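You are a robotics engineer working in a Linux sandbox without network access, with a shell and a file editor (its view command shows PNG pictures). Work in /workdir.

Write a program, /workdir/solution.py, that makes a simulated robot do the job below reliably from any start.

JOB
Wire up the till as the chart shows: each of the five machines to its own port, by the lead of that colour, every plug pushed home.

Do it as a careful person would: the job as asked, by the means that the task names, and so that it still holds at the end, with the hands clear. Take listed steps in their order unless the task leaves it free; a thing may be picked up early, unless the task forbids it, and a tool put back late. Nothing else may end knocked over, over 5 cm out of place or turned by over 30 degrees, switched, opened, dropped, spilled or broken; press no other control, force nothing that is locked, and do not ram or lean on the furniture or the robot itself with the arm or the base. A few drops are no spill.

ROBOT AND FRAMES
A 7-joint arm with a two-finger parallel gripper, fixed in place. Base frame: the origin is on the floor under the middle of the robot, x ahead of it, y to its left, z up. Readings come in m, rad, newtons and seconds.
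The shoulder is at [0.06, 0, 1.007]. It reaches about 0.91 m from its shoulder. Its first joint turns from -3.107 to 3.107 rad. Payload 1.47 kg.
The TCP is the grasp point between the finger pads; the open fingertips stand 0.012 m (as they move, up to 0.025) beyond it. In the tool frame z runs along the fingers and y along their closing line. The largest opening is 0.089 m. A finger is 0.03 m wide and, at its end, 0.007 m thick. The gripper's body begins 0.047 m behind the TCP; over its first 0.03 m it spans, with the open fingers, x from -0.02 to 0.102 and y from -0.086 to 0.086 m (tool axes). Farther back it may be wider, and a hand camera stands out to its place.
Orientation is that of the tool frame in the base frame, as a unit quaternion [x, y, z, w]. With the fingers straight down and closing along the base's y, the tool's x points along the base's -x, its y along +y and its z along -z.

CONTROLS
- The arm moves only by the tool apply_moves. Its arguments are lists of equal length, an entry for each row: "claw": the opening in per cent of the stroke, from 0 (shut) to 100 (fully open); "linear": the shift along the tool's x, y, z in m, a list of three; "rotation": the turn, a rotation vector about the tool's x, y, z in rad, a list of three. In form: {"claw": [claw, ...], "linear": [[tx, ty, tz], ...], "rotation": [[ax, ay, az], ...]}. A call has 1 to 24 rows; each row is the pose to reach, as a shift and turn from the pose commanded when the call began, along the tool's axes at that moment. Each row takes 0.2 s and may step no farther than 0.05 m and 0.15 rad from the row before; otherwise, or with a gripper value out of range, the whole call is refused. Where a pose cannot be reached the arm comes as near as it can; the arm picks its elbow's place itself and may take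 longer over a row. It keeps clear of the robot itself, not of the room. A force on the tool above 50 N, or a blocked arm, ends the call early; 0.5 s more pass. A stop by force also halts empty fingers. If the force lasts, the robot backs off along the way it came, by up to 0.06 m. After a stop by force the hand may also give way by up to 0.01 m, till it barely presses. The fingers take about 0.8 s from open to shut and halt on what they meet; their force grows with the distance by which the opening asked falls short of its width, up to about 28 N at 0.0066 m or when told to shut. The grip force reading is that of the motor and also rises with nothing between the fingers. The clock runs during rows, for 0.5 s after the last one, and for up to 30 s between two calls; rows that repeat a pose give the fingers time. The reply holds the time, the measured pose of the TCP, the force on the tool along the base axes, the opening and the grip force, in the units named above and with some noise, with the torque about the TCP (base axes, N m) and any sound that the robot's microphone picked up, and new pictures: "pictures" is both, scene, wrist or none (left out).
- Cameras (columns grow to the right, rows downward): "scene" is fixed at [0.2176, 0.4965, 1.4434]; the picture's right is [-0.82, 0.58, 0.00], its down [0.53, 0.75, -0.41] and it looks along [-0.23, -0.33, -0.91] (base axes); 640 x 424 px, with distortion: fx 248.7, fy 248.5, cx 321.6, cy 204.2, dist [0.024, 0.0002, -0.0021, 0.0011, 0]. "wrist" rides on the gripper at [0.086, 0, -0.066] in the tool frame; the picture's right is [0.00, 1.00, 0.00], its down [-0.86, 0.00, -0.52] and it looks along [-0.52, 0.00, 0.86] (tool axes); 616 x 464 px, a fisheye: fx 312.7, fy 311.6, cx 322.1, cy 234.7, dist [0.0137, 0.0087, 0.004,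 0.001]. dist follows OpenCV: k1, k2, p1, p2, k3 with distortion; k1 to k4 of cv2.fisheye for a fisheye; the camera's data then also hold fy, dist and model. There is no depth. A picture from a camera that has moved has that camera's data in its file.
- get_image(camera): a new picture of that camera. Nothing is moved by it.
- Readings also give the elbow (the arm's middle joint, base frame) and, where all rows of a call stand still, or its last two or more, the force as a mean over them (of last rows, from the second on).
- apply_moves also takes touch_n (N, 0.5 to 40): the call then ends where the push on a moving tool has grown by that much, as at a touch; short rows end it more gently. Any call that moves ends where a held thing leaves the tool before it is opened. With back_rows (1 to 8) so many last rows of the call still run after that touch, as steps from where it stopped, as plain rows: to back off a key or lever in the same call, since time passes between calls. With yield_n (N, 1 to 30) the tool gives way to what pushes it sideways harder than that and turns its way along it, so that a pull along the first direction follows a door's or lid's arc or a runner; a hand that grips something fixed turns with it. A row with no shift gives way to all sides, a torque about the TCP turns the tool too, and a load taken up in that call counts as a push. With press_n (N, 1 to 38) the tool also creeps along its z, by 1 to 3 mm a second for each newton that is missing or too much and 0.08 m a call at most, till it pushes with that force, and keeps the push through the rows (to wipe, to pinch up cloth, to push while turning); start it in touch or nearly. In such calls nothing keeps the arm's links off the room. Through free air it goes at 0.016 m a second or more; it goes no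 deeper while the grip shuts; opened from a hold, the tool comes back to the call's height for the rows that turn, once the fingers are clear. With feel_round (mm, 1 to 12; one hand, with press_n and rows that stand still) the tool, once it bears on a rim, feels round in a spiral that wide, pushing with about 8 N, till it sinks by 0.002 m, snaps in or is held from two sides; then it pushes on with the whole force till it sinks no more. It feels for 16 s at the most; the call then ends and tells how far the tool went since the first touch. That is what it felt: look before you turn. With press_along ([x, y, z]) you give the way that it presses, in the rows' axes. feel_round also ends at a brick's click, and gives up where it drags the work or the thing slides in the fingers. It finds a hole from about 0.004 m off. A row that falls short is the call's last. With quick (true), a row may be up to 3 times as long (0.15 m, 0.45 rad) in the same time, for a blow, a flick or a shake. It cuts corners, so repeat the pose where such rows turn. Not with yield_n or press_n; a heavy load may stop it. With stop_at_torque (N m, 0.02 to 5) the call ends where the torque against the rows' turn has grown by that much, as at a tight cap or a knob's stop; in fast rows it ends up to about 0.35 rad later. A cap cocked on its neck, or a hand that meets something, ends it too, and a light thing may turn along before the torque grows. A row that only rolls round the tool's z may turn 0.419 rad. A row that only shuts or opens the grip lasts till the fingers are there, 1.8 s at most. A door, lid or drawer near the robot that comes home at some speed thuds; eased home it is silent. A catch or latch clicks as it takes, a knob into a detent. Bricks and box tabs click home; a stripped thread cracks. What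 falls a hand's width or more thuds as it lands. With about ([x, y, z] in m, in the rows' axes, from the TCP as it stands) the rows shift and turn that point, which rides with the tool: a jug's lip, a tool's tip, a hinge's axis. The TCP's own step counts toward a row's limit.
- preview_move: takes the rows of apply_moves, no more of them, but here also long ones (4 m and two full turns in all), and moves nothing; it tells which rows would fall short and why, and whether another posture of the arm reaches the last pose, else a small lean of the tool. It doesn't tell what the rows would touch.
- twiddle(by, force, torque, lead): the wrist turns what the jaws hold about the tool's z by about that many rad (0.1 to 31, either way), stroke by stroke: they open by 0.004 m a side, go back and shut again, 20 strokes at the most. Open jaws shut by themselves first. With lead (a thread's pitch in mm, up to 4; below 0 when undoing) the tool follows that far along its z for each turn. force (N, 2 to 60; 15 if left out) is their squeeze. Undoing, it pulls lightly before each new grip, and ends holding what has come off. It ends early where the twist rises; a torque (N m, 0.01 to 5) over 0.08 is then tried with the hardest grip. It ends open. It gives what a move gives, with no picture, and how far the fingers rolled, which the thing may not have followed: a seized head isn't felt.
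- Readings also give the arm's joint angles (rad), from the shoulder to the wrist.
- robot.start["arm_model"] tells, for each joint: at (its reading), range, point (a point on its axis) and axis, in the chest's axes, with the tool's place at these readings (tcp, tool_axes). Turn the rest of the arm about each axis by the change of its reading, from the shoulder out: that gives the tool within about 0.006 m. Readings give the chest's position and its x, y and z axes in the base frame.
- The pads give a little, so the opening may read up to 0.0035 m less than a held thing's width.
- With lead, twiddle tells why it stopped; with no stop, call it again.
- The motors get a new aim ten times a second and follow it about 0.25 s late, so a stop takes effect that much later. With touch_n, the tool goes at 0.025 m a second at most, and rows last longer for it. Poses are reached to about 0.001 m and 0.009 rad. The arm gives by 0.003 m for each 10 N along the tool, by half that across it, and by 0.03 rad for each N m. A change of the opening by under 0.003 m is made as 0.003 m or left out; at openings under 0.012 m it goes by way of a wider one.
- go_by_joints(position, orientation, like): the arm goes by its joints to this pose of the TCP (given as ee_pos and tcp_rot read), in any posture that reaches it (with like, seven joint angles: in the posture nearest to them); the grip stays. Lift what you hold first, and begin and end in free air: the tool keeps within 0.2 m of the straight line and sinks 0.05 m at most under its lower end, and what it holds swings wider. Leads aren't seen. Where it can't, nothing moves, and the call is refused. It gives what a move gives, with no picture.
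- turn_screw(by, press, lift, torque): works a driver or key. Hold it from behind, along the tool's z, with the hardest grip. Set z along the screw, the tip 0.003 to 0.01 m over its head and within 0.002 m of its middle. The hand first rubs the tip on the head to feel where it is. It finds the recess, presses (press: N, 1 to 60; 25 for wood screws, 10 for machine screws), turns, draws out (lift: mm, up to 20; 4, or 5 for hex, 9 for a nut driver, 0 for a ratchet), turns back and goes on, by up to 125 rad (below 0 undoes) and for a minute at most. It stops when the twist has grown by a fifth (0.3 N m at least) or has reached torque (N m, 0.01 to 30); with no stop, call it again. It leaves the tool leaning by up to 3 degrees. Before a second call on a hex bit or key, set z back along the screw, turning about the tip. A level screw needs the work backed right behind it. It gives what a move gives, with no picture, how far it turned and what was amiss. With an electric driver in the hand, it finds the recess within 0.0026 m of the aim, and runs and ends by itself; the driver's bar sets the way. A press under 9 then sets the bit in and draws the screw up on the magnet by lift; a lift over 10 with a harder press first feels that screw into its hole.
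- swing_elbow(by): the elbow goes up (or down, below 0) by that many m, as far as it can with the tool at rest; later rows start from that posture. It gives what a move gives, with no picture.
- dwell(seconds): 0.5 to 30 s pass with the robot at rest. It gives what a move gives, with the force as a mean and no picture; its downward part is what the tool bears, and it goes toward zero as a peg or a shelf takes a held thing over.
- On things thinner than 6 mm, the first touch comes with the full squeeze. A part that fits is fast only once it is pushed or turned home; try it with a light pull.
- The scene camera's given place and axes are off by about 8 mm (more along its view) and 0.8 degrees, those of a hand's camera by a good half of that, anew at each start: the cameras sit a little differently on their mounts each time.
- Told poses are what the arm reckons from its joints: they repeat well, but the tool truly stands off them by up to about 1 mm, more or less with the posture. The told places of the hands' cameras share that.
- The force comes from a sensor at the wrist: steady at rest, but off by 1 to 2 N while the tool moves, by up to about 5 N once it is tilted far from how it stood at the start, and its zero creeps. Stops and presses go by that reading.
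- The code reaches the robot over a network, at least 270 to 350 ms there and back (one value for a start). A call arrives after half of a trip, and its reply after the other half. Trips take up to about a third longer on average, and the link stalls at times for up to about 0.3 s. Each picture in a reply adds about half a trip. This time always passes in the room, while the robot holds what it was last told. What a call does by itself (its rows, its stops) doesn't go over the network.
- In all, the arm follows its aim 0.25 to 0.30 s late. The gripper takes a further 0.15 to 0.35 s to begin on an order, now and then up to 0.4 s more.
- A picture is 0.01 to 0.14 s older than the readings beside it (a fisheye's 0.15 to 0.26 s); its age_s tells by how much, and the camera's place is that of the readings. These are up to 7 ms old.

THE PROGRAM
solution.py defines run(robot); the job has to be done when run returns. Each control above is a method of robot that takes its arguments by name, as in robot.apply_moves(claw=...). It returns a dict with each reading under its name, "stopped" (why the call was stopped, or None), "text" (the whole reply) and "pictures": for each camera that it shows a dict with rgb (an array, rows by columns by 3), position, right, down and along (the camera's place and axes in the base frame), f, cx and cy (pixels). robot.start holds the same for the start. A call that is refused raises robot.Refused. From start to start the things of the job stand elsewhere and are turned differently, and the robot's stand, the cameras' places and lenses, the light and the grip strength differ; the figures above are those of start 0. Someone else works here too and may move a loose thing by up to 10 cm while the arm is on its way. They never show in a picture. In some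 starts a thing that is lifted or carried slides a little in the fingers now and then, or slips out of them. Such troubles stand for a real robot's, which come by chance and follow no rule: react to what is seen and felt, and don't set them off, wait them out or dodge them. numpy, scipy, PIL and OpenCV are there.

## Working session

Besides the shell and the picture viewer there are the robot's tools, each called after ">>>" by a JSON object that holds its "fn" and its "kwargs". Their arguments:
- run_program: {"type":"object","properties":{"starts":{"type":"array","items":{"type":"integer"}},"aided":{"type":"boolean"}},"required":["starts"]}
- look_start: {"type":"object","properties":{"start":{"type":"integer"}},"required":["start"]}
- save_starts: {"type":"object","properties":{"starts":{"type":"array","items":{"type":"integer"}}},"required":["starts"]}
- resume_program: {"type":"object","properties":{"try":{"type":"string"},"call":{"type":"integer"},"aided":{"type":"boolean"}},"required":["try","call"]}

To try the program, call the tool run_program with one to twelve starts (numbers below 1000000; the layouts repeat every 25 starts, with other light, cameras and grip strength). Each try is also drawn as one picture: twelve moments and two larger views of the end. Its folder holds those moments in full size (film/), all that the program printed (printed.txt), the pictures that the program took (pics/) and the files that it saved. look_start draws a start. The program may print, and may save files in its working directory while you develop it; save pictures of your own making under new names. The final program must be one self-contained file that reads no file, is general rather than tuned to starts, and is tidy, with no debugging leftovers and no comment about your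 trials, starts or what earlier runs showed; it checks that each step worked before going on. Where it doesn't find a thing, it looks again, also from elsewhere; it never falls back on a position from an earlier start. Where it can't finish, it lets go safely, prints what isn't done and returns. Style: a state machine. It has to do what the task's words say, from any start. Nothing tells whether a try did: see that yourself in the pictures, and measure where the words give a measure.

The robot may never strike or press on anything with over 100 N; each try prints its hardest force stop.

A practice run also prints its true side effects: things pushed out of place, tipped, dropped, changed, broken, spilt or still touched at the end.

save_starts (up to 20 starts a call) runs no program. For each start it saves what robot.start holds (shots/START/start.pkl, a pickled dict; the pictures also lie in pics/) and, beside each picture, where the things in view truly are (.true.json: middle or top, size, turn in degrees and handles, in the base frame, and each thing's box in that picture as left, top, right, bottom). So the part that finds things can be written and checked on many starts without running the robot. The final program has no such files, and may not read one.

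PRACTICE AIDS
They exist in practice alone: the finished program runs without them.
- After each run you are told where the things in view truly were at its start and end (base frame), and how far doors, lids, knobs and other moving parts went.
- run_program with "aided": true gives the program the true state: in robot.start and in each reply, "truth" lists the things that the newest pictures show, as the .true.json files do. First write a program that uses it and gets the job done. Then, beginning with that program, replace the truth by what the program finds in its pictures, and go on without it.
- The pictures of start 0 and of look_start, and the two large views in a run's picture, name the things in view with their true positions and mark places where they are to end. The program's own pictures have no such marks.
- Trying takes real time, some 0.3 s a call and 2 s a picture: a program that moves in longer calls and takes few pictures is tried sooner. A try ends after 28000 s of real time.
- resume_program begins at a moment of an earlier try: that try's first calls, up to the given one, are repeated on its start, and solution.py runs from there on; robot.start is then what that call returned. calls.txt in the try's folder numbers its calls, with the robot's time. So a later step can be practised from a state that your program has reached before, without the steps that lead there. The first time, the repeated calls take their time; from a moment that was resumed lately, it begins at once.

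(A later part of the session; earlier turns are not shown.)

```bash
cd /workdir && ls && wc -l geo.py see.py arm.py job.py dev.py && cat mk.sh pr.sh cl.sh && cat geo.py
```

```text
__pycache__
arm.py
cl.sh
cols.pkl
core.py
dev.py
exp3.py
exp4.py
exp5.py
geo.py
ins.py
job.py
lay.py
mk.sh
mont.py
old
pics
pr.sh
rows.pkl
runs
see.py
shots
show.py
solution.py
start0
t1.py
t10.py
t11.py
t12.py
t13.py
t2.py
t3.py
t4.py
t5.py
t6.py
t7.py
t8.py
t9.py
v
  280 geo.py
  206 see.py
   81 arm.py
  457 job.py
   72 dev.py
 1096 total
#!/bin/bash
cd /workdir; if [ "$1" = final ]; then cat geo.py see.py arm.py job.py > solution.py; else cat geo.py see.py arm.py job.py dev.py > solution.py; fi
python -m py_compile solution.py && wc -l solution.py
#!/bin/bash
cat /workdir/runs/$(printf %03d $1)_start$2/log.txt
#!/bin/bash
# compact log: cl.sh RUN START
./pr.sh $1 $2 | grep -v 'look_over_table' | awk '/^   TRUE/{if($0==last)next; last=$0} {print}' | sed -E 's/ row \[.*//; s/ q3 [-0-9.]+ q4 [-0-9.]+ q7 [-0-9.]+//; s/stopped in row/r/; s/it sank and bears again, or is held from two sides/sank/; s/, /,/g; s/-0\.0([],])/0\1/g' | grep -v -e 'the tool went' -e 'stops so far'
"""Wires up the till: plugs each lead into its machine and into the till's port of the same colour.

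Places are given in the frame of the machine row: s runs along it to the left, d out from its face
towards the robot, h up from the table. A pose is (s, d, h, yaw, lean, roll); yaw 0 faces the machines.
"""
from collections import Counter, namedtuple
from itertools import product

import cv2
import numpy as np
from scipy.optimize import least_squares
from scipy.spatial.transform import Rotation

UP = np.array([0.0, 0.0, 1.0])
OUT = np.array([0.0, 1.0, 0.0])

# The equipment. A port's shade is that of its machine's face; its lean lets the hand clear the machine.
Port = namedtuple("Port", "machine colour s shade lean")
PORTS = [Port("scanner", "red", 0.315, 0.15, 0.55), Port("printer", "blue", 0.190, 0.6, 0.38),
         Port("till", "red", 0.086, 0.15, 0.2), Port("till", "blue", 0.043, 0.15, 0.12),
         Port("till", "yellow", 0.0, 0.15, 0.12), Port("till", "green", -0.043, 0.15, 0.12),
         Port("till", "black", -0.086, 0.15, 0.12), Port("card reader", "yellow", -0.165, 0.2, 0.12),
         Port("display", "green", -0.2525, 0.15, 0.42), Port("battery", "black", -0.348, 0.45, 0.3)]
Lead = namedtuple("Lead", "length width nose socket paint")
LEADS = {"red": Lead(0.424, 0.018, 0.009, (0.0135, 0.006), (0.7, 0.12, 0.1)),
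         "blue": Lead(0.346, 0.016, 0.013, (0.013, 0.009), (0.12, 0.25, 0.7)),
         "yellow": Lead(0.360, 0.018, 0.009, (0.0135, 0.006), (0.75, 0.62, 0.08)),
         "green": Lead(0.405, 0.021, 0.009, (0.0155, 0.006), (0.1, 0.5, 0.22)),
         "black": Lead(0.457, 0.012, 0.010, (0.005, 0.005), (0.12, 0.12, 0.12))}
PORT_HEIGHT = 0.038
PLUG_LENGTH, PLUG_HEIGHT, SLEEVE_WIDTH = 0.030, 0.012, 0.008
USUAL_TABLE_HEIGHT = 0.74
# Boxes round the machines and their rail: least and greatest s, d and h.
MACHINES = [(0.28, 0.35, -0.12, 0.0, 0.0, 0.08), (0.285, 0.345, -0.10, -0.027, 0.0, 0.138),
            (0.13, 0.25, -0.16, 0.0, 0.0, 0.112), (0.135, 0.245, -0.16, -0.012, 0.0, 0.12),
            (-0.11, 0.11, -0.16, 0.0, 0.0, 0.076), (-0.2, -0.13, -0.16, 0.0, 0.0, 0.066),
            (-0.287, -0.218, -0.1, 0.0, 0.0, 0.066), (-0.305, -0.2, -0.1, -0.055, 0.0, 0.225),
            (-0.39, -0.307, -0.16, 0.0, 0.0, 0.116), (-0.41, 0.38, -0.17, 0.003, 0.0, 0.007)]

# The hand.
STROKE = 0.089
FINGER_TIP, FINGER_WIDTH, FINGER_THICKNESS = 0.025, 0.030, 0.007
CAMERA = np.array([0.086, 0.0, -0.066])
FINGERS_DOWN = np.array([[0.0, -1.0, 0.0], [-1.0, 0.0, 0.0], [0.0, 0.0, -1.0]])


# ---------------------------------------------------------------- geometry

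def rot(vector):
    return Rotation.from_rotvec(vector).as_matrix()


def rotvec(matrix):
    return Rotation.from_matrix(matrix).as_rotvec()


def wrap(angle):
    return (angle + np.pi) % (2 * np.pi) - np.pi


def heading(yaw):
    return np.array([np.sin(yaw), -np.cos(yaw), 0.0])


def yaw_of(vector):
    return np.arctan2(vector[0], -vector[1])


def tool_axes(yaw, lean, roll):
    """The camera's side of the hand looks along yaw; lean tips the fingers that way, roll to the left of it."""
    return Rotation.from_euler("ZYX", [yaw, -roll, -lean]).as_matrix() @ FINGERS_DOWN


def pose_placing(point, place, yaw, lean=0.0, roll=0.0):
    """The pose that brings a point of the hand (tool frame) to a place."""
    return np.r_[place - tool_axes(yaw, lean, roll) @ point, yaw, lean, roll]


def shifted(pose, shift):
    return np.r_[pose[:3] + shift, pose[3:]]


def distance(a, b):
    return np.linalg.norm(a[..., :2] - b[..., :2], axis=-1)


def port_place(port):
    return np.array([port.s, 0.0, PORT_HEIGHT])


def partner(port):
    return next(other for other in PORTS if other.colour == port.colour and other != port)


def seated_box(port):
    """The box round a plug in this port."""
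    half = LEADS[port.colour].width / 2
    return port.s - half, port.s + half, 0.0, PLUG_LENGTH + 0.005, PORT_HEIGHT - PLUG_HEIGHT / 2, PORT_HEIGHT + PLUG_HEIGHT / 2


class Row:
    """Where the machine row stands in the base frame."""

    def __init__(self, x, y, z, yaw):
        self.origin, self.yaw = np.array([x, y, z]), yaw
        self.axes = rot(UP * (yaw + np.pi / 2))

    def to_base(self, p, R):
        return self.origin + self.axes @ p, self.axes @ R

    def from_base(self, p, R):
        return self.axes.T @ (p - self.origin), self.axes.T @ R


BASE = Row(0.0, 0.0, USUAL_TABLE_HEIGHT, -np.pi / 2)


def hand_parts(opening):
    """The hand as convex parts, each a list of corners in the tool frame."""
    def prism(x0, x1, outline):
        return np.array([(x, y, z) for x in (x0, x1) for y, z in outline])

    parts = [prism(-0.027, 0.027, [(-0.053, -0.047), (0.053, -0.047), (-0.053, -0.08), (0.053, -0.08)]),
             prism(-0.038, 0.038, [(-0.053, -0.09), (0.053, -0.09), (-0.055, -0.19), (0.055, -0.19)]),
             prism(-0.061, -0.03, [(-0.02, -0.08), (0.02, -0.08), (-0.02, -0.12), (0.02, -0.12)]),
             prism(0.07, 0.103, [(-0.017, -0.047), (0.017, -0.047), (-0.017, -0.095), (0.017, -0.095)])]
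    rise = 0.013 * (opening / STROKE) ** 3
    finger = [(0.015, [(0, FINGER_TIP), (0.007, FINGER_TIP), (0, 0.008), (0.007, 0.008)]),
              (0.016, [(0, 0.008), (0.013, 0.008), (0, -0.03), (0.018, -0.02)]),
              (0.012, [(0.018, -0.02), (0.052, -0.04), (0.052, -0.056), (0.0, -0.05)])]
    for side in (1, -1):
        for x, outline in finger:
            parts.append(prism(-x, x, [(side * (opening / 2 + y), z - rise) for y, z in outline]))
    return parts


def hand_points(pose, opening):
    """Points all over the hand."""
    shares = np.linspace(0, 1, 7)[:, None, None]
    i, j = np.triu_indices(8, 1)
    points = np.concatenate([(part[i] * shares + part[j] * (1 - shares)).reshape(-1, 3) for part in hand_parts(opening)])
    return pose[:3] + points @ tool_axes(*pose[3:]).T


def clearance(pose, opening, boxes):
    """How far the hand keeps from these boxes."""
    points, boxes = hand_points(pose, opening)[:, None], np.array(boxes)
    return np.maximum(boxes[:, 0::2] - points, points - boxes[:, 1::2]).max(2).min()


def raised(pose, opening, height):
    """The pose, raised where need be so that the hand keeps this high over the table."""
    return shifted(pose, UP * max(height - hand_points(pose, opening)[:, 2].min(), 0.0))


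# ---------------------------------------------------------------- finding the row

class View:
    """A picture of the wrist camera. mount is the camera's shift and turn from its told place."""

    def __init__(self, reply, row, mount):
        picture = reply["pictures"]["wrist"]
        self.rgb, self.opening = picture["rgb"], reply["grip_width"]
        axes = np.stack([picture["right"], picture["down"], picture["along"]], 1)
        self.told = np.array(picture["position"]), Rotation.from_matrix(axes).as_matrix()
        self.told_tool = np.array(reply["ee_pos"]), Rotation.from_quat(reply["tcp_rot"]).as_matrix()
        self.f, self.c = np.array([picture["f"], picture["fy"]]), np.array([picture["cx"], picture["cy"]])
        self.k = np.array(picture["dist"])
        self.place(row, mount)

    def place(self, row, mount):
        p, R = self.told
        self.p, self.R = row.from_base(p + R @ mount[:3], R @ rot(mount[3:]))
        self.tool = row.from_base(*self.told_tool)

    def stretch(self, angle):
        a, k = angle * angle, self.k
        return 1 + a * (k[0] + a * (k[1] + a * (k[2] + a * k[3])))

    def project(self, points):
        local = (points - self.p) @ self.R
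        radius = np.maximum(np.hypot(local[..., 0], local[..., 1]), 1e-9)
        angle = np.arctan2(radius, local[..., 2])
        return local[..., :2] * (angle * self.stretch(angle) / radius)[..., None] * self.f + self.c

    def ray(self, pixel):
        offset = (pixel - self.c) / self.f
        angle = radius = max(np.linalg.norm(offset), 1e-9)
        for _ in range(8):
            angle = radius / self.stretch(angle)
        return self.R @ np.r_[offset * np.sin(angle) / radius, np.cos(angle)]

    def sample(self, image, points, interpolation=cv2.INTER_LINEAR):
        pixels = self.project(points).astype(np.float32)
        return cv2.remap(image, pixels[..., 0], pixels[..., 1], interpolation)


def coloured_spots(view):
    """Yields the colour and place of each small coloured patch, supposing it to lie at the ports' height."""
    h, s, v = np.moveaxis(cv2.cvtColor(view.rgb, cv2.COLOR_RGB2HSV).astype(int), -1, 0)
    masks = {"red": (s > 100) & ((h < 9) | (h > 168)), "yellow": (s > 110) & (h > 17) & (h < 36),
             "green": (s > 95) & (h > 50) & (h < 87), "blue": (s > 115) & (h > 101) & (h < 122)}
    for colour, mask in masks.items():
        mask = cv2.morphologyEx((mask & (v > 35)).astype(np.uint8), cv2.MORPH_CLOSE, np.ones((3, 3), np.uint8))
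        _, _, stats, centres = cv2.connectedComponentsWithStats(mask)
        for stat, centre in zip(stats[1:], centres[1:]):
            ray = view.ray(centre)
            if stat[4] >= 6 and ray[2] < -0.3:
                depth = (PORT_HEIGHT - view.p[2]) / ray[2]
                if max(stat[2:4]) * depth / view.f[0] < 0.05:
                    yield colour, (view.p + ray * depth)[:2]


def spot_row(view):
    """The row whose ports best fit the coloured spots in a view placed in the base's axes, and about how many fit."""
    found = list(coloured_spots(view))
    best, best_score = None, 0.0
    if not found:
        return best, best_score
    spots, along = np.array([place for _, place in found]), np.array([port.s for port in PORTS])
    alike = np.array([[colour == port.colour for port in PORTS] for colour, _ in found])
    pairs = np.argwhere(alike)
    for i, a in pairs:
        for j, b in pairs:
            span, line = along[a] - along[b], spots[i] - spots[j]
            if span < 0.08 or abs(np.hypot(*line) - span) > 0.006 + 0.04 * span:
                continue
            left = line / np.hypot(*line)
            origin = (spots[i] + spots[j] - left * (along[a] + along[b])) / 2
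            miss = np.linalg.norm(spots[:, None] - (origin + along[:, None] * left), axis=2)
            score = np.exp(-0.5 * (np.where(alike, miss, 1.0).min(0) / 0.008) ** 2).sum()
            if score > best_score and 0.3 < origin @ [left[1], -left[0]] < 0.9:
                best, best_score = Row(*origin, USUAL_TABLE_HEIGHT, np.arctan2(-left[0], left[1])), score
    return best, best_score


def match_port(view, port, search):
    """The pixel where a port shows, within search (m) of where it is expected, or None."""
    cell, lead, guess = 0.00025, LEADS[port.colour], port_place(port)
    depth, pixel = np.linalg.norm(guess - view.p), view.project(guess)
    if (pixel < 20).any() or (pixel > np.array(view.rgb.shape[1::-1]) - 20).any() or view.p[1] < 0.33 * depth:
        return None
    n = int(search / cell)
    S, H = np.meshgrid(np.arange(-72 - n, 73 + n) * cell, np.arange(-54 - n, 55 + n) * cell)
    pattern = np.full((109, 145, 3), port.shade, np.float32)
    for (w, h), paint in (((0.029, 0.023), (0.7,) * 3), ((0.0266, 0.0206), lead.paint), (lead.socket, (0.08,) * 3)):
        cover = np.clip(0.5 - np.maximum(abs(S) - w / 2, abs(H) - h / 2) / cell, 0, 1)[n:-n, n:-n, None]
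        pattern += (cover * (paint - pattern)).astype(np.float32)
    pattern = cv2.GaussianBlur(pattern, (0, 0), max(1.0, 0.9 * depth / view.f[0] / cell))
    patch = view.sample(view.rgb, guess + np.stack([S, 0 * S, H], -1), cv2.INTER_CUBIC).astype(np.float32) / 255
    score = cv2.matchTemplate(*(a - cv2.GaussianBlur(a, (0, 0), 10) for a in (patch, pattern)), cv2.TM_CCOEFF_NORMED)
    r, c = np.unravel_index(score.argmax(), score.shape)
    if score[r, c] < 0.7 or not (0 < r < 2 * n and 0 < c < 2 * n):
        return None
    ds, dh = (0.5 * (a - b) / (a - 2 * top + b) for a, top, b in (score[r, c - 1:c + 2], score[r - 1:r + 2, c]))
    return view.project(guess + cell * np.array([c - n + ds, 0, r - n + dh]))


def calibrate(views, row, mount, height_doubt, searches):
    """Fits the row's place and the camera's mount to the ports seen. Gives None where too few of them fit."""
    x, height = np.r_[mount, row.origin, row.yaw], row.origin[2]

    def misfit(x):
        for view in views:
            view.place(Row(*x[6:]), x[:6])
        errors = [view.project(port_place(port)) - pixel for view, port, pixel in seen]
        return np.concatenate(errors + [x[:3] / 0.01, x[3:6] / 0.02, [(x[8] - height) / height_doubt]])

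    for search in searches:
        seen = []
        misfit(x)
        sightings = [(view, port, match_port(view, port, search)) for view in views for port in PORTS]
        seen = [sighting for sighting in sightings if sighting[2] is not None]
        if len(seen) < 10:
            return None
        x = least_squares(misfit, x, loss="soft_l1", f_scale=0.5, x_scale=0.001).x
    if np.median(abs(misfit(x))) > 0.6 or len({port for _, port, _ in seen}) < 7:
        return None
    return Row(*x[6:]), x[:6]
```

```bash
cd /workdir && cat see.py
```

```text
# ---------------------------------------------------------------- finding plugs and cables

CELL, CABLE_STEP = 0.001, 0.006
CORNER = np.array([-0.52, -0.03])
GRID = np.stack(np.meshgrid(CORNER[0] + CELL * np.arange(1000), CORNER[1] + CELL * np.arange(380), [0.0], indexing="ij"), -1)[:, :, 0]
TABLE, UNSEEN = "table", "unseen"
CODES = {name: code for code, name in enumerate([UNSEEN, TABLE, *LEADS])}
# Each paint's direction in log(red / green) and log(blue / green), counted from the table's colour, and its least strength.
HUES = {"red": ((0.995, 0.1), 0.27), "blue": ((-0.7, 0.715), 0.45), "yellow": ((0.05, -1.0), 0.27), "green": ((-0.96, -0.29), 0.25)}
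Plug = namedtuple("Plug", "colour place yaw pitch score")


def cell_of(place):
    return np.clip(np.rint((place[..., :2] - CORNER) / CELL).astype(int), 0, np.array(GRID.shape[:2]) - 1)


def disc(radius):
    return cv2.getStructuringElement(cv2.MORPH_ELLIPSE, (2 * radius + 1,) * 2)


def unhidden(view):
    """The part of the picture that the hand leaves free."""
    free = np.zeros(view.rgb.shape[:2], np.uint8)
    cv2.circle(free, np.rint(view.c).astype(int).tolist(), int(1.05 * view.f[0]), 1, -1)
    p, R = view.tool
    for part in hand_parts(view.opening)[4:]:
        cv2.fillConvexPoly(free, cv2.convexHull(np.rint(view.project(p + part @ R.T)).astype(np.int32)), 0)
    free[-20:] = 0
    return cv2.erode(free, disc(4), borderValue=0)


class Map:
    """What a view shows at a level above the table, cell by cell: a lead's colour, the table, or nothing."""

    def __init__(self, view, level=PLUG_HEIGHT / 2):
        self.eye, self.level = view.p, level
        points = GRID + level * UP
        s, d = GRID[..., 0], GRID[..., 1]
        seen = (view.sample(unhidden(view), points, cv2.INTER_NEAREST) > 0) & (d > 0.005)
        seen &= np.linalg.norm(points - view.p, axis=2) < 1.9 * (view.p[2] - level)
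        light = np.log(cv2.GaussianBlur(view.sample(view.rgb, points).astype(np.float32), (0, 0), 0.6) + 8)
        light -= np.median(light[seen & (abs(s) < 0.4) & (d < 0.28)], axis=0)
        tint = light[..., (0, 2)] - light[..., 1:2]
        bright = light.mean(2)
        self.codes = np.full(seen.shape, CODES[TABLE], np.uint8)
        for colour, (hue, least) in HUES.items():
            self.codes[tint @ hue > np.maximum(least, 0.88 * np.linalg.norm(tint, axis=2))] = CODES[colour]
        plain = self.codes == CODES[TABLE]
        ground = np.where(seen & plain & (bright > -0.7), bright, 0.0)
        dark = cv2.medianBlur(np.clip(128 + 100 * ground, 0, 255).astype(np.uint8), 45) / 100 - 1.28 - bright
        black = (cv2.erode(plain.astype(np.uint8), disc(2)) > 0) & (dark > 0.15) & (dark + tint @ (-1.2, 1.8) > 0.62)
        self.codes[black | plain & (dark > 0.6) & (cv2.dilate(black.astype(np.uint8), disc(2)) > 0)] = CODES["black"]
        bare = seen & (np.linalg.norm(tint, axis=2) < 0.08) & (bright > -0.6)
        _, parts, stats, _ = cv2.connectedComponentsWithStats(cv2.morphologyEx(bare.astype(np.uint8), cv2.MORPH_OPEN, disc(4)))
        top = np.isin(parts, np.unique(parts[(parts > 0) & (abs(s) < 0.39) & (d < 0.29)]))
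        hull = cv2.convexHull(np.argwhere(top | (abs(s) < 0.39) & (d < 0.28))[:, ::-1].astype(np.int32))
        self.codes[~seen | (cv2.fillConvexPoly(np.zeros(seen.shape, np.uint8), hull, 1) == 0)] = CODES[UNSEEN]

    def patch(self, place, yaw, length, width):
        """The cells of a rectangle."""
        a, b = np.meshgrid(*(np.linspace(-size / 2, size / 2, round(size / CELL) + 1) for size in (length, width)))
        cells = cell_of(place + a[..., None] * heading(yaw) + b[..., None] * heading(yaw + np.pi / 2))
        return self.codes[cells[..., 0], cells[..., 1]]

    def shadow_of(self, points):
        """Where points above or below the level show on it."""
        return self.eye + (points - self.eye) * ((self.level - self.eye[2]) / (points[:, 2] - self.eye[2]))[:, None]

    def blot(self, box):
        """Marks what a box hides as unseen."""
        corners = np.array([(s, d, h) for s in box[0:2] for d in box[2:4] for h in box[4:6]])
        outline = cv2.convexHull(cell_of(self.shadow_of(corners))[:, ::-1].astype(np.int32))
        cv2.fillConvexPoly(self.codes, outline, CODES[UNSEEN])
        cv2.polylines(self.codes, [outline], True, CODES[UNSEEN], 4)

    def fill_in(self, other):
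        self.codes = np.where(self.codes == CODES[UNSEEN], other.codes, self.codes)

    def match(self, plug, reach):
        """How well a plug's outline fits the cells of its colour, for each shift by up to reach cells."""
        half, size, width = 40, 81, LEADS[plug.colour].width
        i, j = cell_of(plug.place)
        patch = np.pad(self.codes, half + reach)[i:i + size + 2 * reach, j:j + size + 2 * reach]
        axes = tool_axes(plug.yaw, plug.pitch, 0.0)

        def outline(back, front, across, high):
            corners = np.array([(a, b, c) for a in (back, front) for b in (-across / 2, across / 2) for c in (-high / 2, high / 2)])
            cells = (self.shadow_of(plug.place + corners @ axes.T) - plug.place)[:, 1::-1] / CELL + half
            fine = cv2.fillConvexPoly(np.zeros((4 * size, 4 * size), np.float32), cv2.convexHull(np.rint(4 * cells + 1.5).astype(np.int32)), 1.0)
            return cv2.resize(fine, (size, size), interpolation=cv2.INTER_AREA)

        body = outline(-PLUG_LENGTH / 2, PLUG_LENGTH / 2, width, PLUG_HEIGHT - 0.002)
        tail = outline(-0.038, -0.019, 0.002, 0.002)
        rim = cv2.dilate(body, disc(4)) * (1 - body) * (1 - outline(-0.03, 0.0, 0.009, 0.006))
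        weight = 0.85 * (body - rim) / (body.sum() + rim.sum()) + 0.15 * tail / tail.sum()
        evidence = (patch == CODES[plug.colour]).astype(np.float32) - (patch == CODES[TABLE])
        return cv2.matchTemplate(evidence, weight, cv2.TM_CCORR)

    def plugs(self, colour):
        """The plugs of a colour, supposing them to lie flat on the table."""
        mask = cv2.morphologyEx((self.codes == CODES[colour]).astype(np.uint8), cv2.MORPH_CLOSE, disc(2))
        _, _, stats, centres = cv2.connectedComponentsWithStats(cv2.morphologyEx(mask, cv2.MORPH_OPEN, disc(4)))
        found = []
        for stat, centre in zip(stats[1:], centres[1:]):
            if 100 < stat[4] < 1500:
                rough = fit_plug([self], colour, CORNER + centre[::-1] * CELL, 12, np.arange(-np.pi, np.pi, np.pi / 12))
                found.append(fit_plug([self], colour, rough.place, 3, rough.yaw + np.arange(-0.21, 0.22, 0.03)))
        return [plug for plug in found if plug.score > 0.45]

    def cable(self, plug):
        """Points along the cable behind a plug, each with the yaw that leads back towards the plug."""
        own = cv2.blur((self.codes == CODES[plug.colour]).astype(np.float32), (3, 3))
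        turns, ahead = np.linspace(-0.4, 0.4, 17), np.arange(1, 21)[:, None] * CELL
        place, yaw, points = plug.place - heading(plug.yaw) * PLUG_LENGTH / 2, plug.yaw, []
        while len(points) < 50:
            support = [own[tuple(cell_of(place - ahead * heading(yaw + turn)).T)].mean() - 0.1 * abs(turn) for turn in turns]
            if max(support) < 0.15 and len(points) > 4:
                break
            yaw += turns[np.argmax(support)]
            place = place - CABLE_STEP * heading(yaw)
            points.append((place, yaw))
        return points

    def crowded(self, colour, place, yaw, length, width):
        """Whether another lead shows where the fingers would stand round a thing of this length and width."""
        codes = self.patch(place, yaw, length, width + 0.026)
        return ((codes > CODES[TABLE]) & (codes != CODES[colour])).sum() > 20

    def hidden(self, plug):
        """Whether a part of a plug's top doesn't show."""
        codes = self.patch(plug.place, plug.yaw, PLUG_LENGTH - 0.006, LEADS[plug.colour].width - 0.004)
        return (codes == CODES[plug.colour]).mean() < 0.96

    def free_spot(self, near, colour=TABLE, allowed=True):
        """A place with room round it, close to near. Only the given colour may lie there."""
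        free = (self.codes == CODES[TABLE]) | (self.codes == CODES[colour])
        room = cv2.distanceTransform(cv2.morphologyEx(free.astype(np.uint8), cv2.MORPH_CLOSE, disc(1)), cv2.DIST_L2, 3) * CELL
        allowed = allowed & (abs(GRID[..., 0] + 0.02) < 0.38) & (abs(GRID[..., 1] - 0.165) < 0.08)
        merit = np.minimum(room, 0.038) - 0.12 * distance(GRID, near) - 1.0 * ~allowed
        return GRID[np.unravel_index(merit.argmax(), merit.shape)]

    def seat_gap(self, port):
        """How far the plug in a port stands out from home, or None if there is no plug. For a map at the ports' level."""
        i, j = cell_of(np.array([port.s, 0.0]))
        widths = (self.codes[i - 18:i + 19, j:j + 60] == CODES[port.colour]).sum(0)
        body = np.percentile(widths[17:28], 75)
        if body < 0.85 * LEADS[port.colour].width / CELL:
            return None
        # The plug's back is where the width drops to that of the cable's sleeve.
        wide = np.clip((widths[27:48] - SLEEVE_WIDTH / CELL) / (body - SLEEVE_WIDTH / CELL) * 2 - 0.5, 0, 1)
        gap = (26.5 + np.minimum.accumulate(wide * (widths[27:48] < body + 6)).sum()) * CELL - PLUG_LENGTH
        return gap if gap < LEADS[port.colour].nose else None


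def fit_plug(maps, colour, guess, reach, yaws, pitches=(0.0,), lifts=(0.0,)):
    """The plug near a guess that best fits the maps; in doubt it lies flat. Pitch raises its nose, lift all of it."""
    fits = []
    for yaw, pitch, lift in product(yaws, pitches, lifts):
        height = lift + (PLUG_HEIGHT * np.cos(pitch) + PLUG_LENGTH * abs(np.sin(pitch))) / 2
        plug = Plug(colour, GRID[tuple(cell_of(guess))] + UP * height, yaw, pitch, None)
        scores = np.mean([table.match(plug, reach) for table in maps], axis=0)
        shift = np.array(np.unravel_index(scores.argmax(), scores.shape)) - reach
        fits.append(plug._replace(place=plug.place + np.r_[shift * CELL, 0], score=scores.max()))
    return max(fits, key=lambda plug: plug.score - 0.025 * (plug.place[2] > PLUG_HEIGHT / 2 + 0.0001))


class Scene:
    """What some views show: the gap of each plug in a port, the loose plugs by colour, and a map of the table."""

    def __init__(self, views, ports):
        self.views, self.gaps = views, {}
        raised = [Map(view, PORT_HEIGHT) for view in views] if ports else []
        for port in ports:
            near = sorted((m for m in raised if abs(m.eye[0] - port.s) < 0.21), key=lambda m: np.linalg.norm(m.eye - port_place(port)))
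            gaps = [gap for gap in (m.seat_gap(port) for m in near) if gap is not None]
            if gaps:
                self.gaps[port] = gaps[0]
        maps = [self.map_of(view) for view in views]
        self.loose = {colour: self.best_plugs(maps, colour) for colour in LEADS}
        self.table = maps[0]
        self.table.codes = np.max([table.codes for table in maps], axis=0)

    def map_of(self, view):
        """A map of the table without the plugs that sit in ports."""
        table = Map(view)
        for port in self.gaps:
            table.blot(seated_box(port))
        return table

    def free_ends(self, colour):
        return sum(port.colour == colour and port not in self.gaps for port in PORTS)

    def best_plugs(self, maps, colour):
        if not self.free_ends(colour):
            return []
        sightings = [(plug.score - 0.5 * distance(plug.place, table.eye), plug) for table in maps for plug in table.plugs(colour)]
        plugs = []
        for _, plug in sorted(sightings, key=lambda sighting: -sighting[0]):
            if all(distance(plug.place, other.place) > 0.025 for other in plugs):
                plugs.append(plug)
        return plugs[:self.free_ends(colour)]

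    def obstacles(self):
        return MACHINES + [seated_box(port) for port in self.gaps]
```

```bash
cd /workdir && cat arm.py dev.py
```

```text
# ---------------------------------------------------------------- the arm

class Arm:
    """The robot, moved and read in the row's frame."""

    def __init__(self, robot):
        self.robot, self.reply = robot, robot.start
        self.row, self.mount = BASE, np.zeros(6)
        self.shoulder = np.array(robot.start["arm_model"]["point"][0]) + robot.start["chest position"]
        self.claw = 100.0

    def bearing(self, place):
        """The yaw in which a place lies from the shoulder."""
        return yaw_of(place - self.row.from_base(self.shoulder, np.eye(3))[0])

    def unwound(self, yaw, place):
        """The same yaw, counted so that the wrist's last joint stays within its range at that place."""
        return self.bearing(place) + wrap(yaw - self.bearing(place))

    @property
    def tool(self):
        return self.row.from_base(np.array(self.reply["ee_pos"]), Rotation.from_quat(self.reply["tcp_rot"]).as_matrix())

    @property
    def pose(self):
        p, R = self.tool
        yaw, roll, lean = Rotation.from_matrix(R @ FINGERS_DOWN.T).as_euler("ZYX")
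        return np.r_[p, self.unwound(yaw, p), -lean, -roll]

    @property
    def force(self):
        return self.row.axes.T @ self.reply.get("mean force", self.reply["force"])

    def jump(self, pose):
        """Goes to a pose by the joints, into the posture with the elbow up."""
        p, R = self.row.to_base(pose[:3], tool_axes(*pose[3:]))
        bearing = self.bearing(pose[:3])
        like = [wrap(self.row.yaw + bearing), 0.3, 0.0, 2.0, 0.0, 0.9, bearing - pose[3]]
        self.reply = self.robot.go_by_joints(position=p.tolist(), orientation=Rotation.from_matrix(R).as_quat().tolist(), like=like)

    def move(self, *poses, step=0.035, rest=1, **options):
        """Goes through the poses and tells whether it got to the last one."""
        path, last = [], self.pose
        for pose in poses:
            change = pose - last
            rows = int(max(np.linalg.norm(change[:3]) / step, np.linalg.norm(change[3:]) / 0.12)) + 1
            path += [last + change * k / rows for k in range(1, rows + 1)]
            last = pose
        path += [last] * rest
        while path:
            part, path = (path[:20], path[20:]) if len(path) > 24 else (path, [])
            p, R = self.tool
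            self.reply = self.robot.apply_moves(
                claw=[self.claw] * len(part), linear=[(R.T @ (pose[:3] - p)).tolist() for pose in part],
                rotation=[rotvec(R.T @ tool_axes(*pose[3:])).tolist() for pose in part], **options)
            if self.reply["stopped"] or "out of reach" in self.reply["text"]:
                return False
        return True

    def stand(self, rows, shift=np.zeros(3), **options):
        linear = (self.tool[1].T @ shift).tolist()
        self.reply = self.robot.apply_moves(claw=[self.claw] * rows, linear=[linear] * rows, rotation=[[0, 0, 0]] * rows, **options)

    def aim_fingers(self, opening):
        """Sets the opening that the fingers take during the next move."""
        self.claw = 100 * opening / STROKE

    def set_fingers(self, opening):
        self.aim_fingers(opening)
        self.stand(4)

    def push(self, newtons, line):
        """Pushes towards the machines along the line through a place, and tells whether something snapped."""
        self.stand(8, (line - self.pose)[:3] * [1, 0, 1], press_n=newtons, press_along=(self.tool[1].T @ -OUT).tolist())
        return "snap" in self.reply["text"]

    def look(self):
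        self.reply = {**self.reply, **self.robot.get_image(camera="wrist")}
        return View(self.reply, self.row, self.mount)



# ======== development hooks ========
import pickle,time,traceback,sys
LOG=[]; ARM=[]; OUTF=open('log.txt','w'); SUMMARY=[]
def say(*a): print(*a,file=OUTF,flush=True)
def _swivel(r):
    q=r['joint angles']; return 'q3 %.1f q4 %.1f q7 %.1f'%(q[2],q[3],q[6])
class Spy:
    def __init__(s,robot): s.r=robot; s.n=0; s.start=robot.start; s.Refused=robot.Refused; s.last=robot.start
    def __getattr__(s,name):
        def call(**kw):
            f=sys._getframe(1); tags=[]
            while f and len(tags)<3:
                if f.f_code.co_name not in ('move','stand','run','run0','look','call','wrapped'): tags.append(f.f_code.co_name)
                f=f.f_back
                if f and f.f_code.co_name in('run0','run'): break
            try: o=getattr(s.r,name)(**kw)
            except Exception as e: say('REFUSED',name,e); SUMMARY.append('REFUSED'); raise
            s.n+=1; s.last=m={**s.last,**o} if name=='get_image' else o
            arm=ARM[0]; old=arm.reply; arm.reply=m
            opts=' '.join(f'{k}={v}' for k,v in kw.items() if k in('touch_n','press_n','feel_round'))
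            if o.get('pictures'):
                LOG.append(dict(m,call=s.n,tag='/'.join(tags),row=np.r_[arm.row.origin,arm.row.yaw],mount=arm.mount,pictures={k:dict(v,rgb=cv2.imencode('.png',v['rgb'])[1]) for k,v in o['pictures'].items()})); say('#%d pic%d %s'%(s.n,len(LOG)-1,'/'.join(tags)))
                if 'truth' in m and JOB[0].scene: say('   TRUE',' '.join('%s(%d,%d,%d,%d%s)'%(c[:3],*(p*1000).round(),np.degrees(y),'' if abs(t['tilt']-90)<4 else ' t%d'%t['tilt']) for c,p,y,t in true_plugs(m,arm.row) if p[1]>0.0175 or p[2]<0.03))
            if name!='get_image':
                po=arm.pose
                say('#%d %s t%.0f'%(s.n,'/'.join(tags),m['time_s']),(po[:3]*1000).round(1).tolist(),po[3:].round(2).tolist(),'F',arm.force.round(1).tolist(),'w%.1f'%(m['grip_width']*1000),_swivel(m),opts,('STOP '+o['stopped'].replace('the force on the tool changed by as much as was asked','touch').split('; the commanded')[0][:90]) if o.get('stopped') else '',('rel %s'%((po-JOB[0].pose_in_port(0))[:3]*1000).round(1).tolist()) if {'push','find_socket','push_home'}&set(tags) else '')
                for l in o['text'].split('\n'):
                    if l.split(':')[0] not in ('time_s','ee_pos','tcp_rot','force','mean force','moment','grip_width','grasp_force','joint angles','elbow','chest position','chest axes',"joints allow a turn about the tool's z of",'truth','stopped') and not l.startswith(('stopped in row','taken')): say('      ',l[:200])
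            arm.reply=old
            return o
        return call
JOB=[]; INJECT=True; RNG=np.random.default_rng()
_init=Job.__init__
def _init2(self,robot): _init(self,robot); ARM[:]=[self.arm]; JOB[:]=[self]
Job.__init__=_init2
def _fmt(p): return '%s(%d,%d,%d|%.2f%s)'%(p.colour[:3],*(p.place[:2]*1000).round(),np.degrees(p.yaw),p.score,' h%.0f t%.0f'%(p.place[2]*1000,90+np.degrees(p.pitch)) if p.place[2]>0.0061 else '')
def _wrap(name):
    fn=getattr(Job,name)
    def wrapped(self):
        if name=='choose':
            say('   SEEN',' '.join(_fmt(p) for c in LEADS for p in self.scene.loose[c]),'GAPS',' '.join('%s/%s:%.1f'%(p.machine[:4],p.colour[:3],g*1000) for p,g in self.scene.gaps.items()),'row',self.arm.row.origin.round(4),self.arm.mount.round(4) if not self.filled else '')
        elif name!='survey':
            say('=====',name,(self.port.machine,self.port.colour) if self.port else '',_fmt(self.plug) if self.plug else '')
            if name=='inspect' and (not SUMMARY or getattr(self,'_lp',None)!=self.port): SUMMARY.append('| %s/%s'%(self.port.machine[:4],self.port.colour[:3])); self._lp=self.port
            if name=='find_socket' and 'truth' in self.arm.reply:
                r=self.robot.get_image(camera='wrist'); T=[t for t in true_plugs(r,self.arm.row) if t[0]==self.port.colour and abs(t[1][0]-self.port.s)<0.02 and t[1][2]>0.025]; p,R=self.arm.tool
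                for t in T: say('   INHAND err',((t[1]-p-R@self.held)*1000).round(1).tolist(),'tilt',t[3]['tilt'],'yaw %.0f'%np.degrees(t[2]))
            if name not in('inspect','carry','find_socket','push_home','let_go','find_row','fit_row','feel_table'): SUMMARY.append(name)
        if INJECT and name=='pick' and self.steps.count('pick')==0:
            self._inj=RNG.choice(5,p=[.3,.2,.25,.125,.125]); self.plug=self.plug._replace(pitch=self.plug.pitch+[0,.13,-.13,0,0][self._inj])
        elif name=='pick': self._inj=0
        if INJECT and name=='carry': self.held=self.held+self.arm.tool[1].T@UP*[0,0,0,.002,-.002][self._inj]
        return fn(self)
    setattr(Job,name,wrapped)
for _n in 'find_row fit_row feel_table survey choose look_closer check inspect put_off draw_out rake tug pick carry find_socket push_home regrip let_go lay_down recover finish'.split():
    if hasattr(Job,_n): _wrap(_n)
def true_plugs(reply,row):
    out=[]
    for t in reply.get('truth',[]):
        if t['name'].endswith(' plug'):
            out.append((t['name'][:-5],row.from_base(np.array(t['centre']),np.eye(3))[0],wrap(np.radians(t['yaw']+90)-row.yaw),t))
    return out
run0=run
def run(robot):
    spy=Spy(robot)
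    try: run0(spy)
    except Exception: traceback.print_exc(file=sys.stdout); traceback.print_exc(file=OUTF)
    finally:
        pickle.dump(dict(log=LOG,mount=ARM[0].mount,row=np.r_[ARM[0].row.origin,ARM[0].row.yaw]),open('log.pkl','wb'))
        print(' '.join(SUMMARY),'t=%d'%spy.last['time_s']); OUTF.flush()
```

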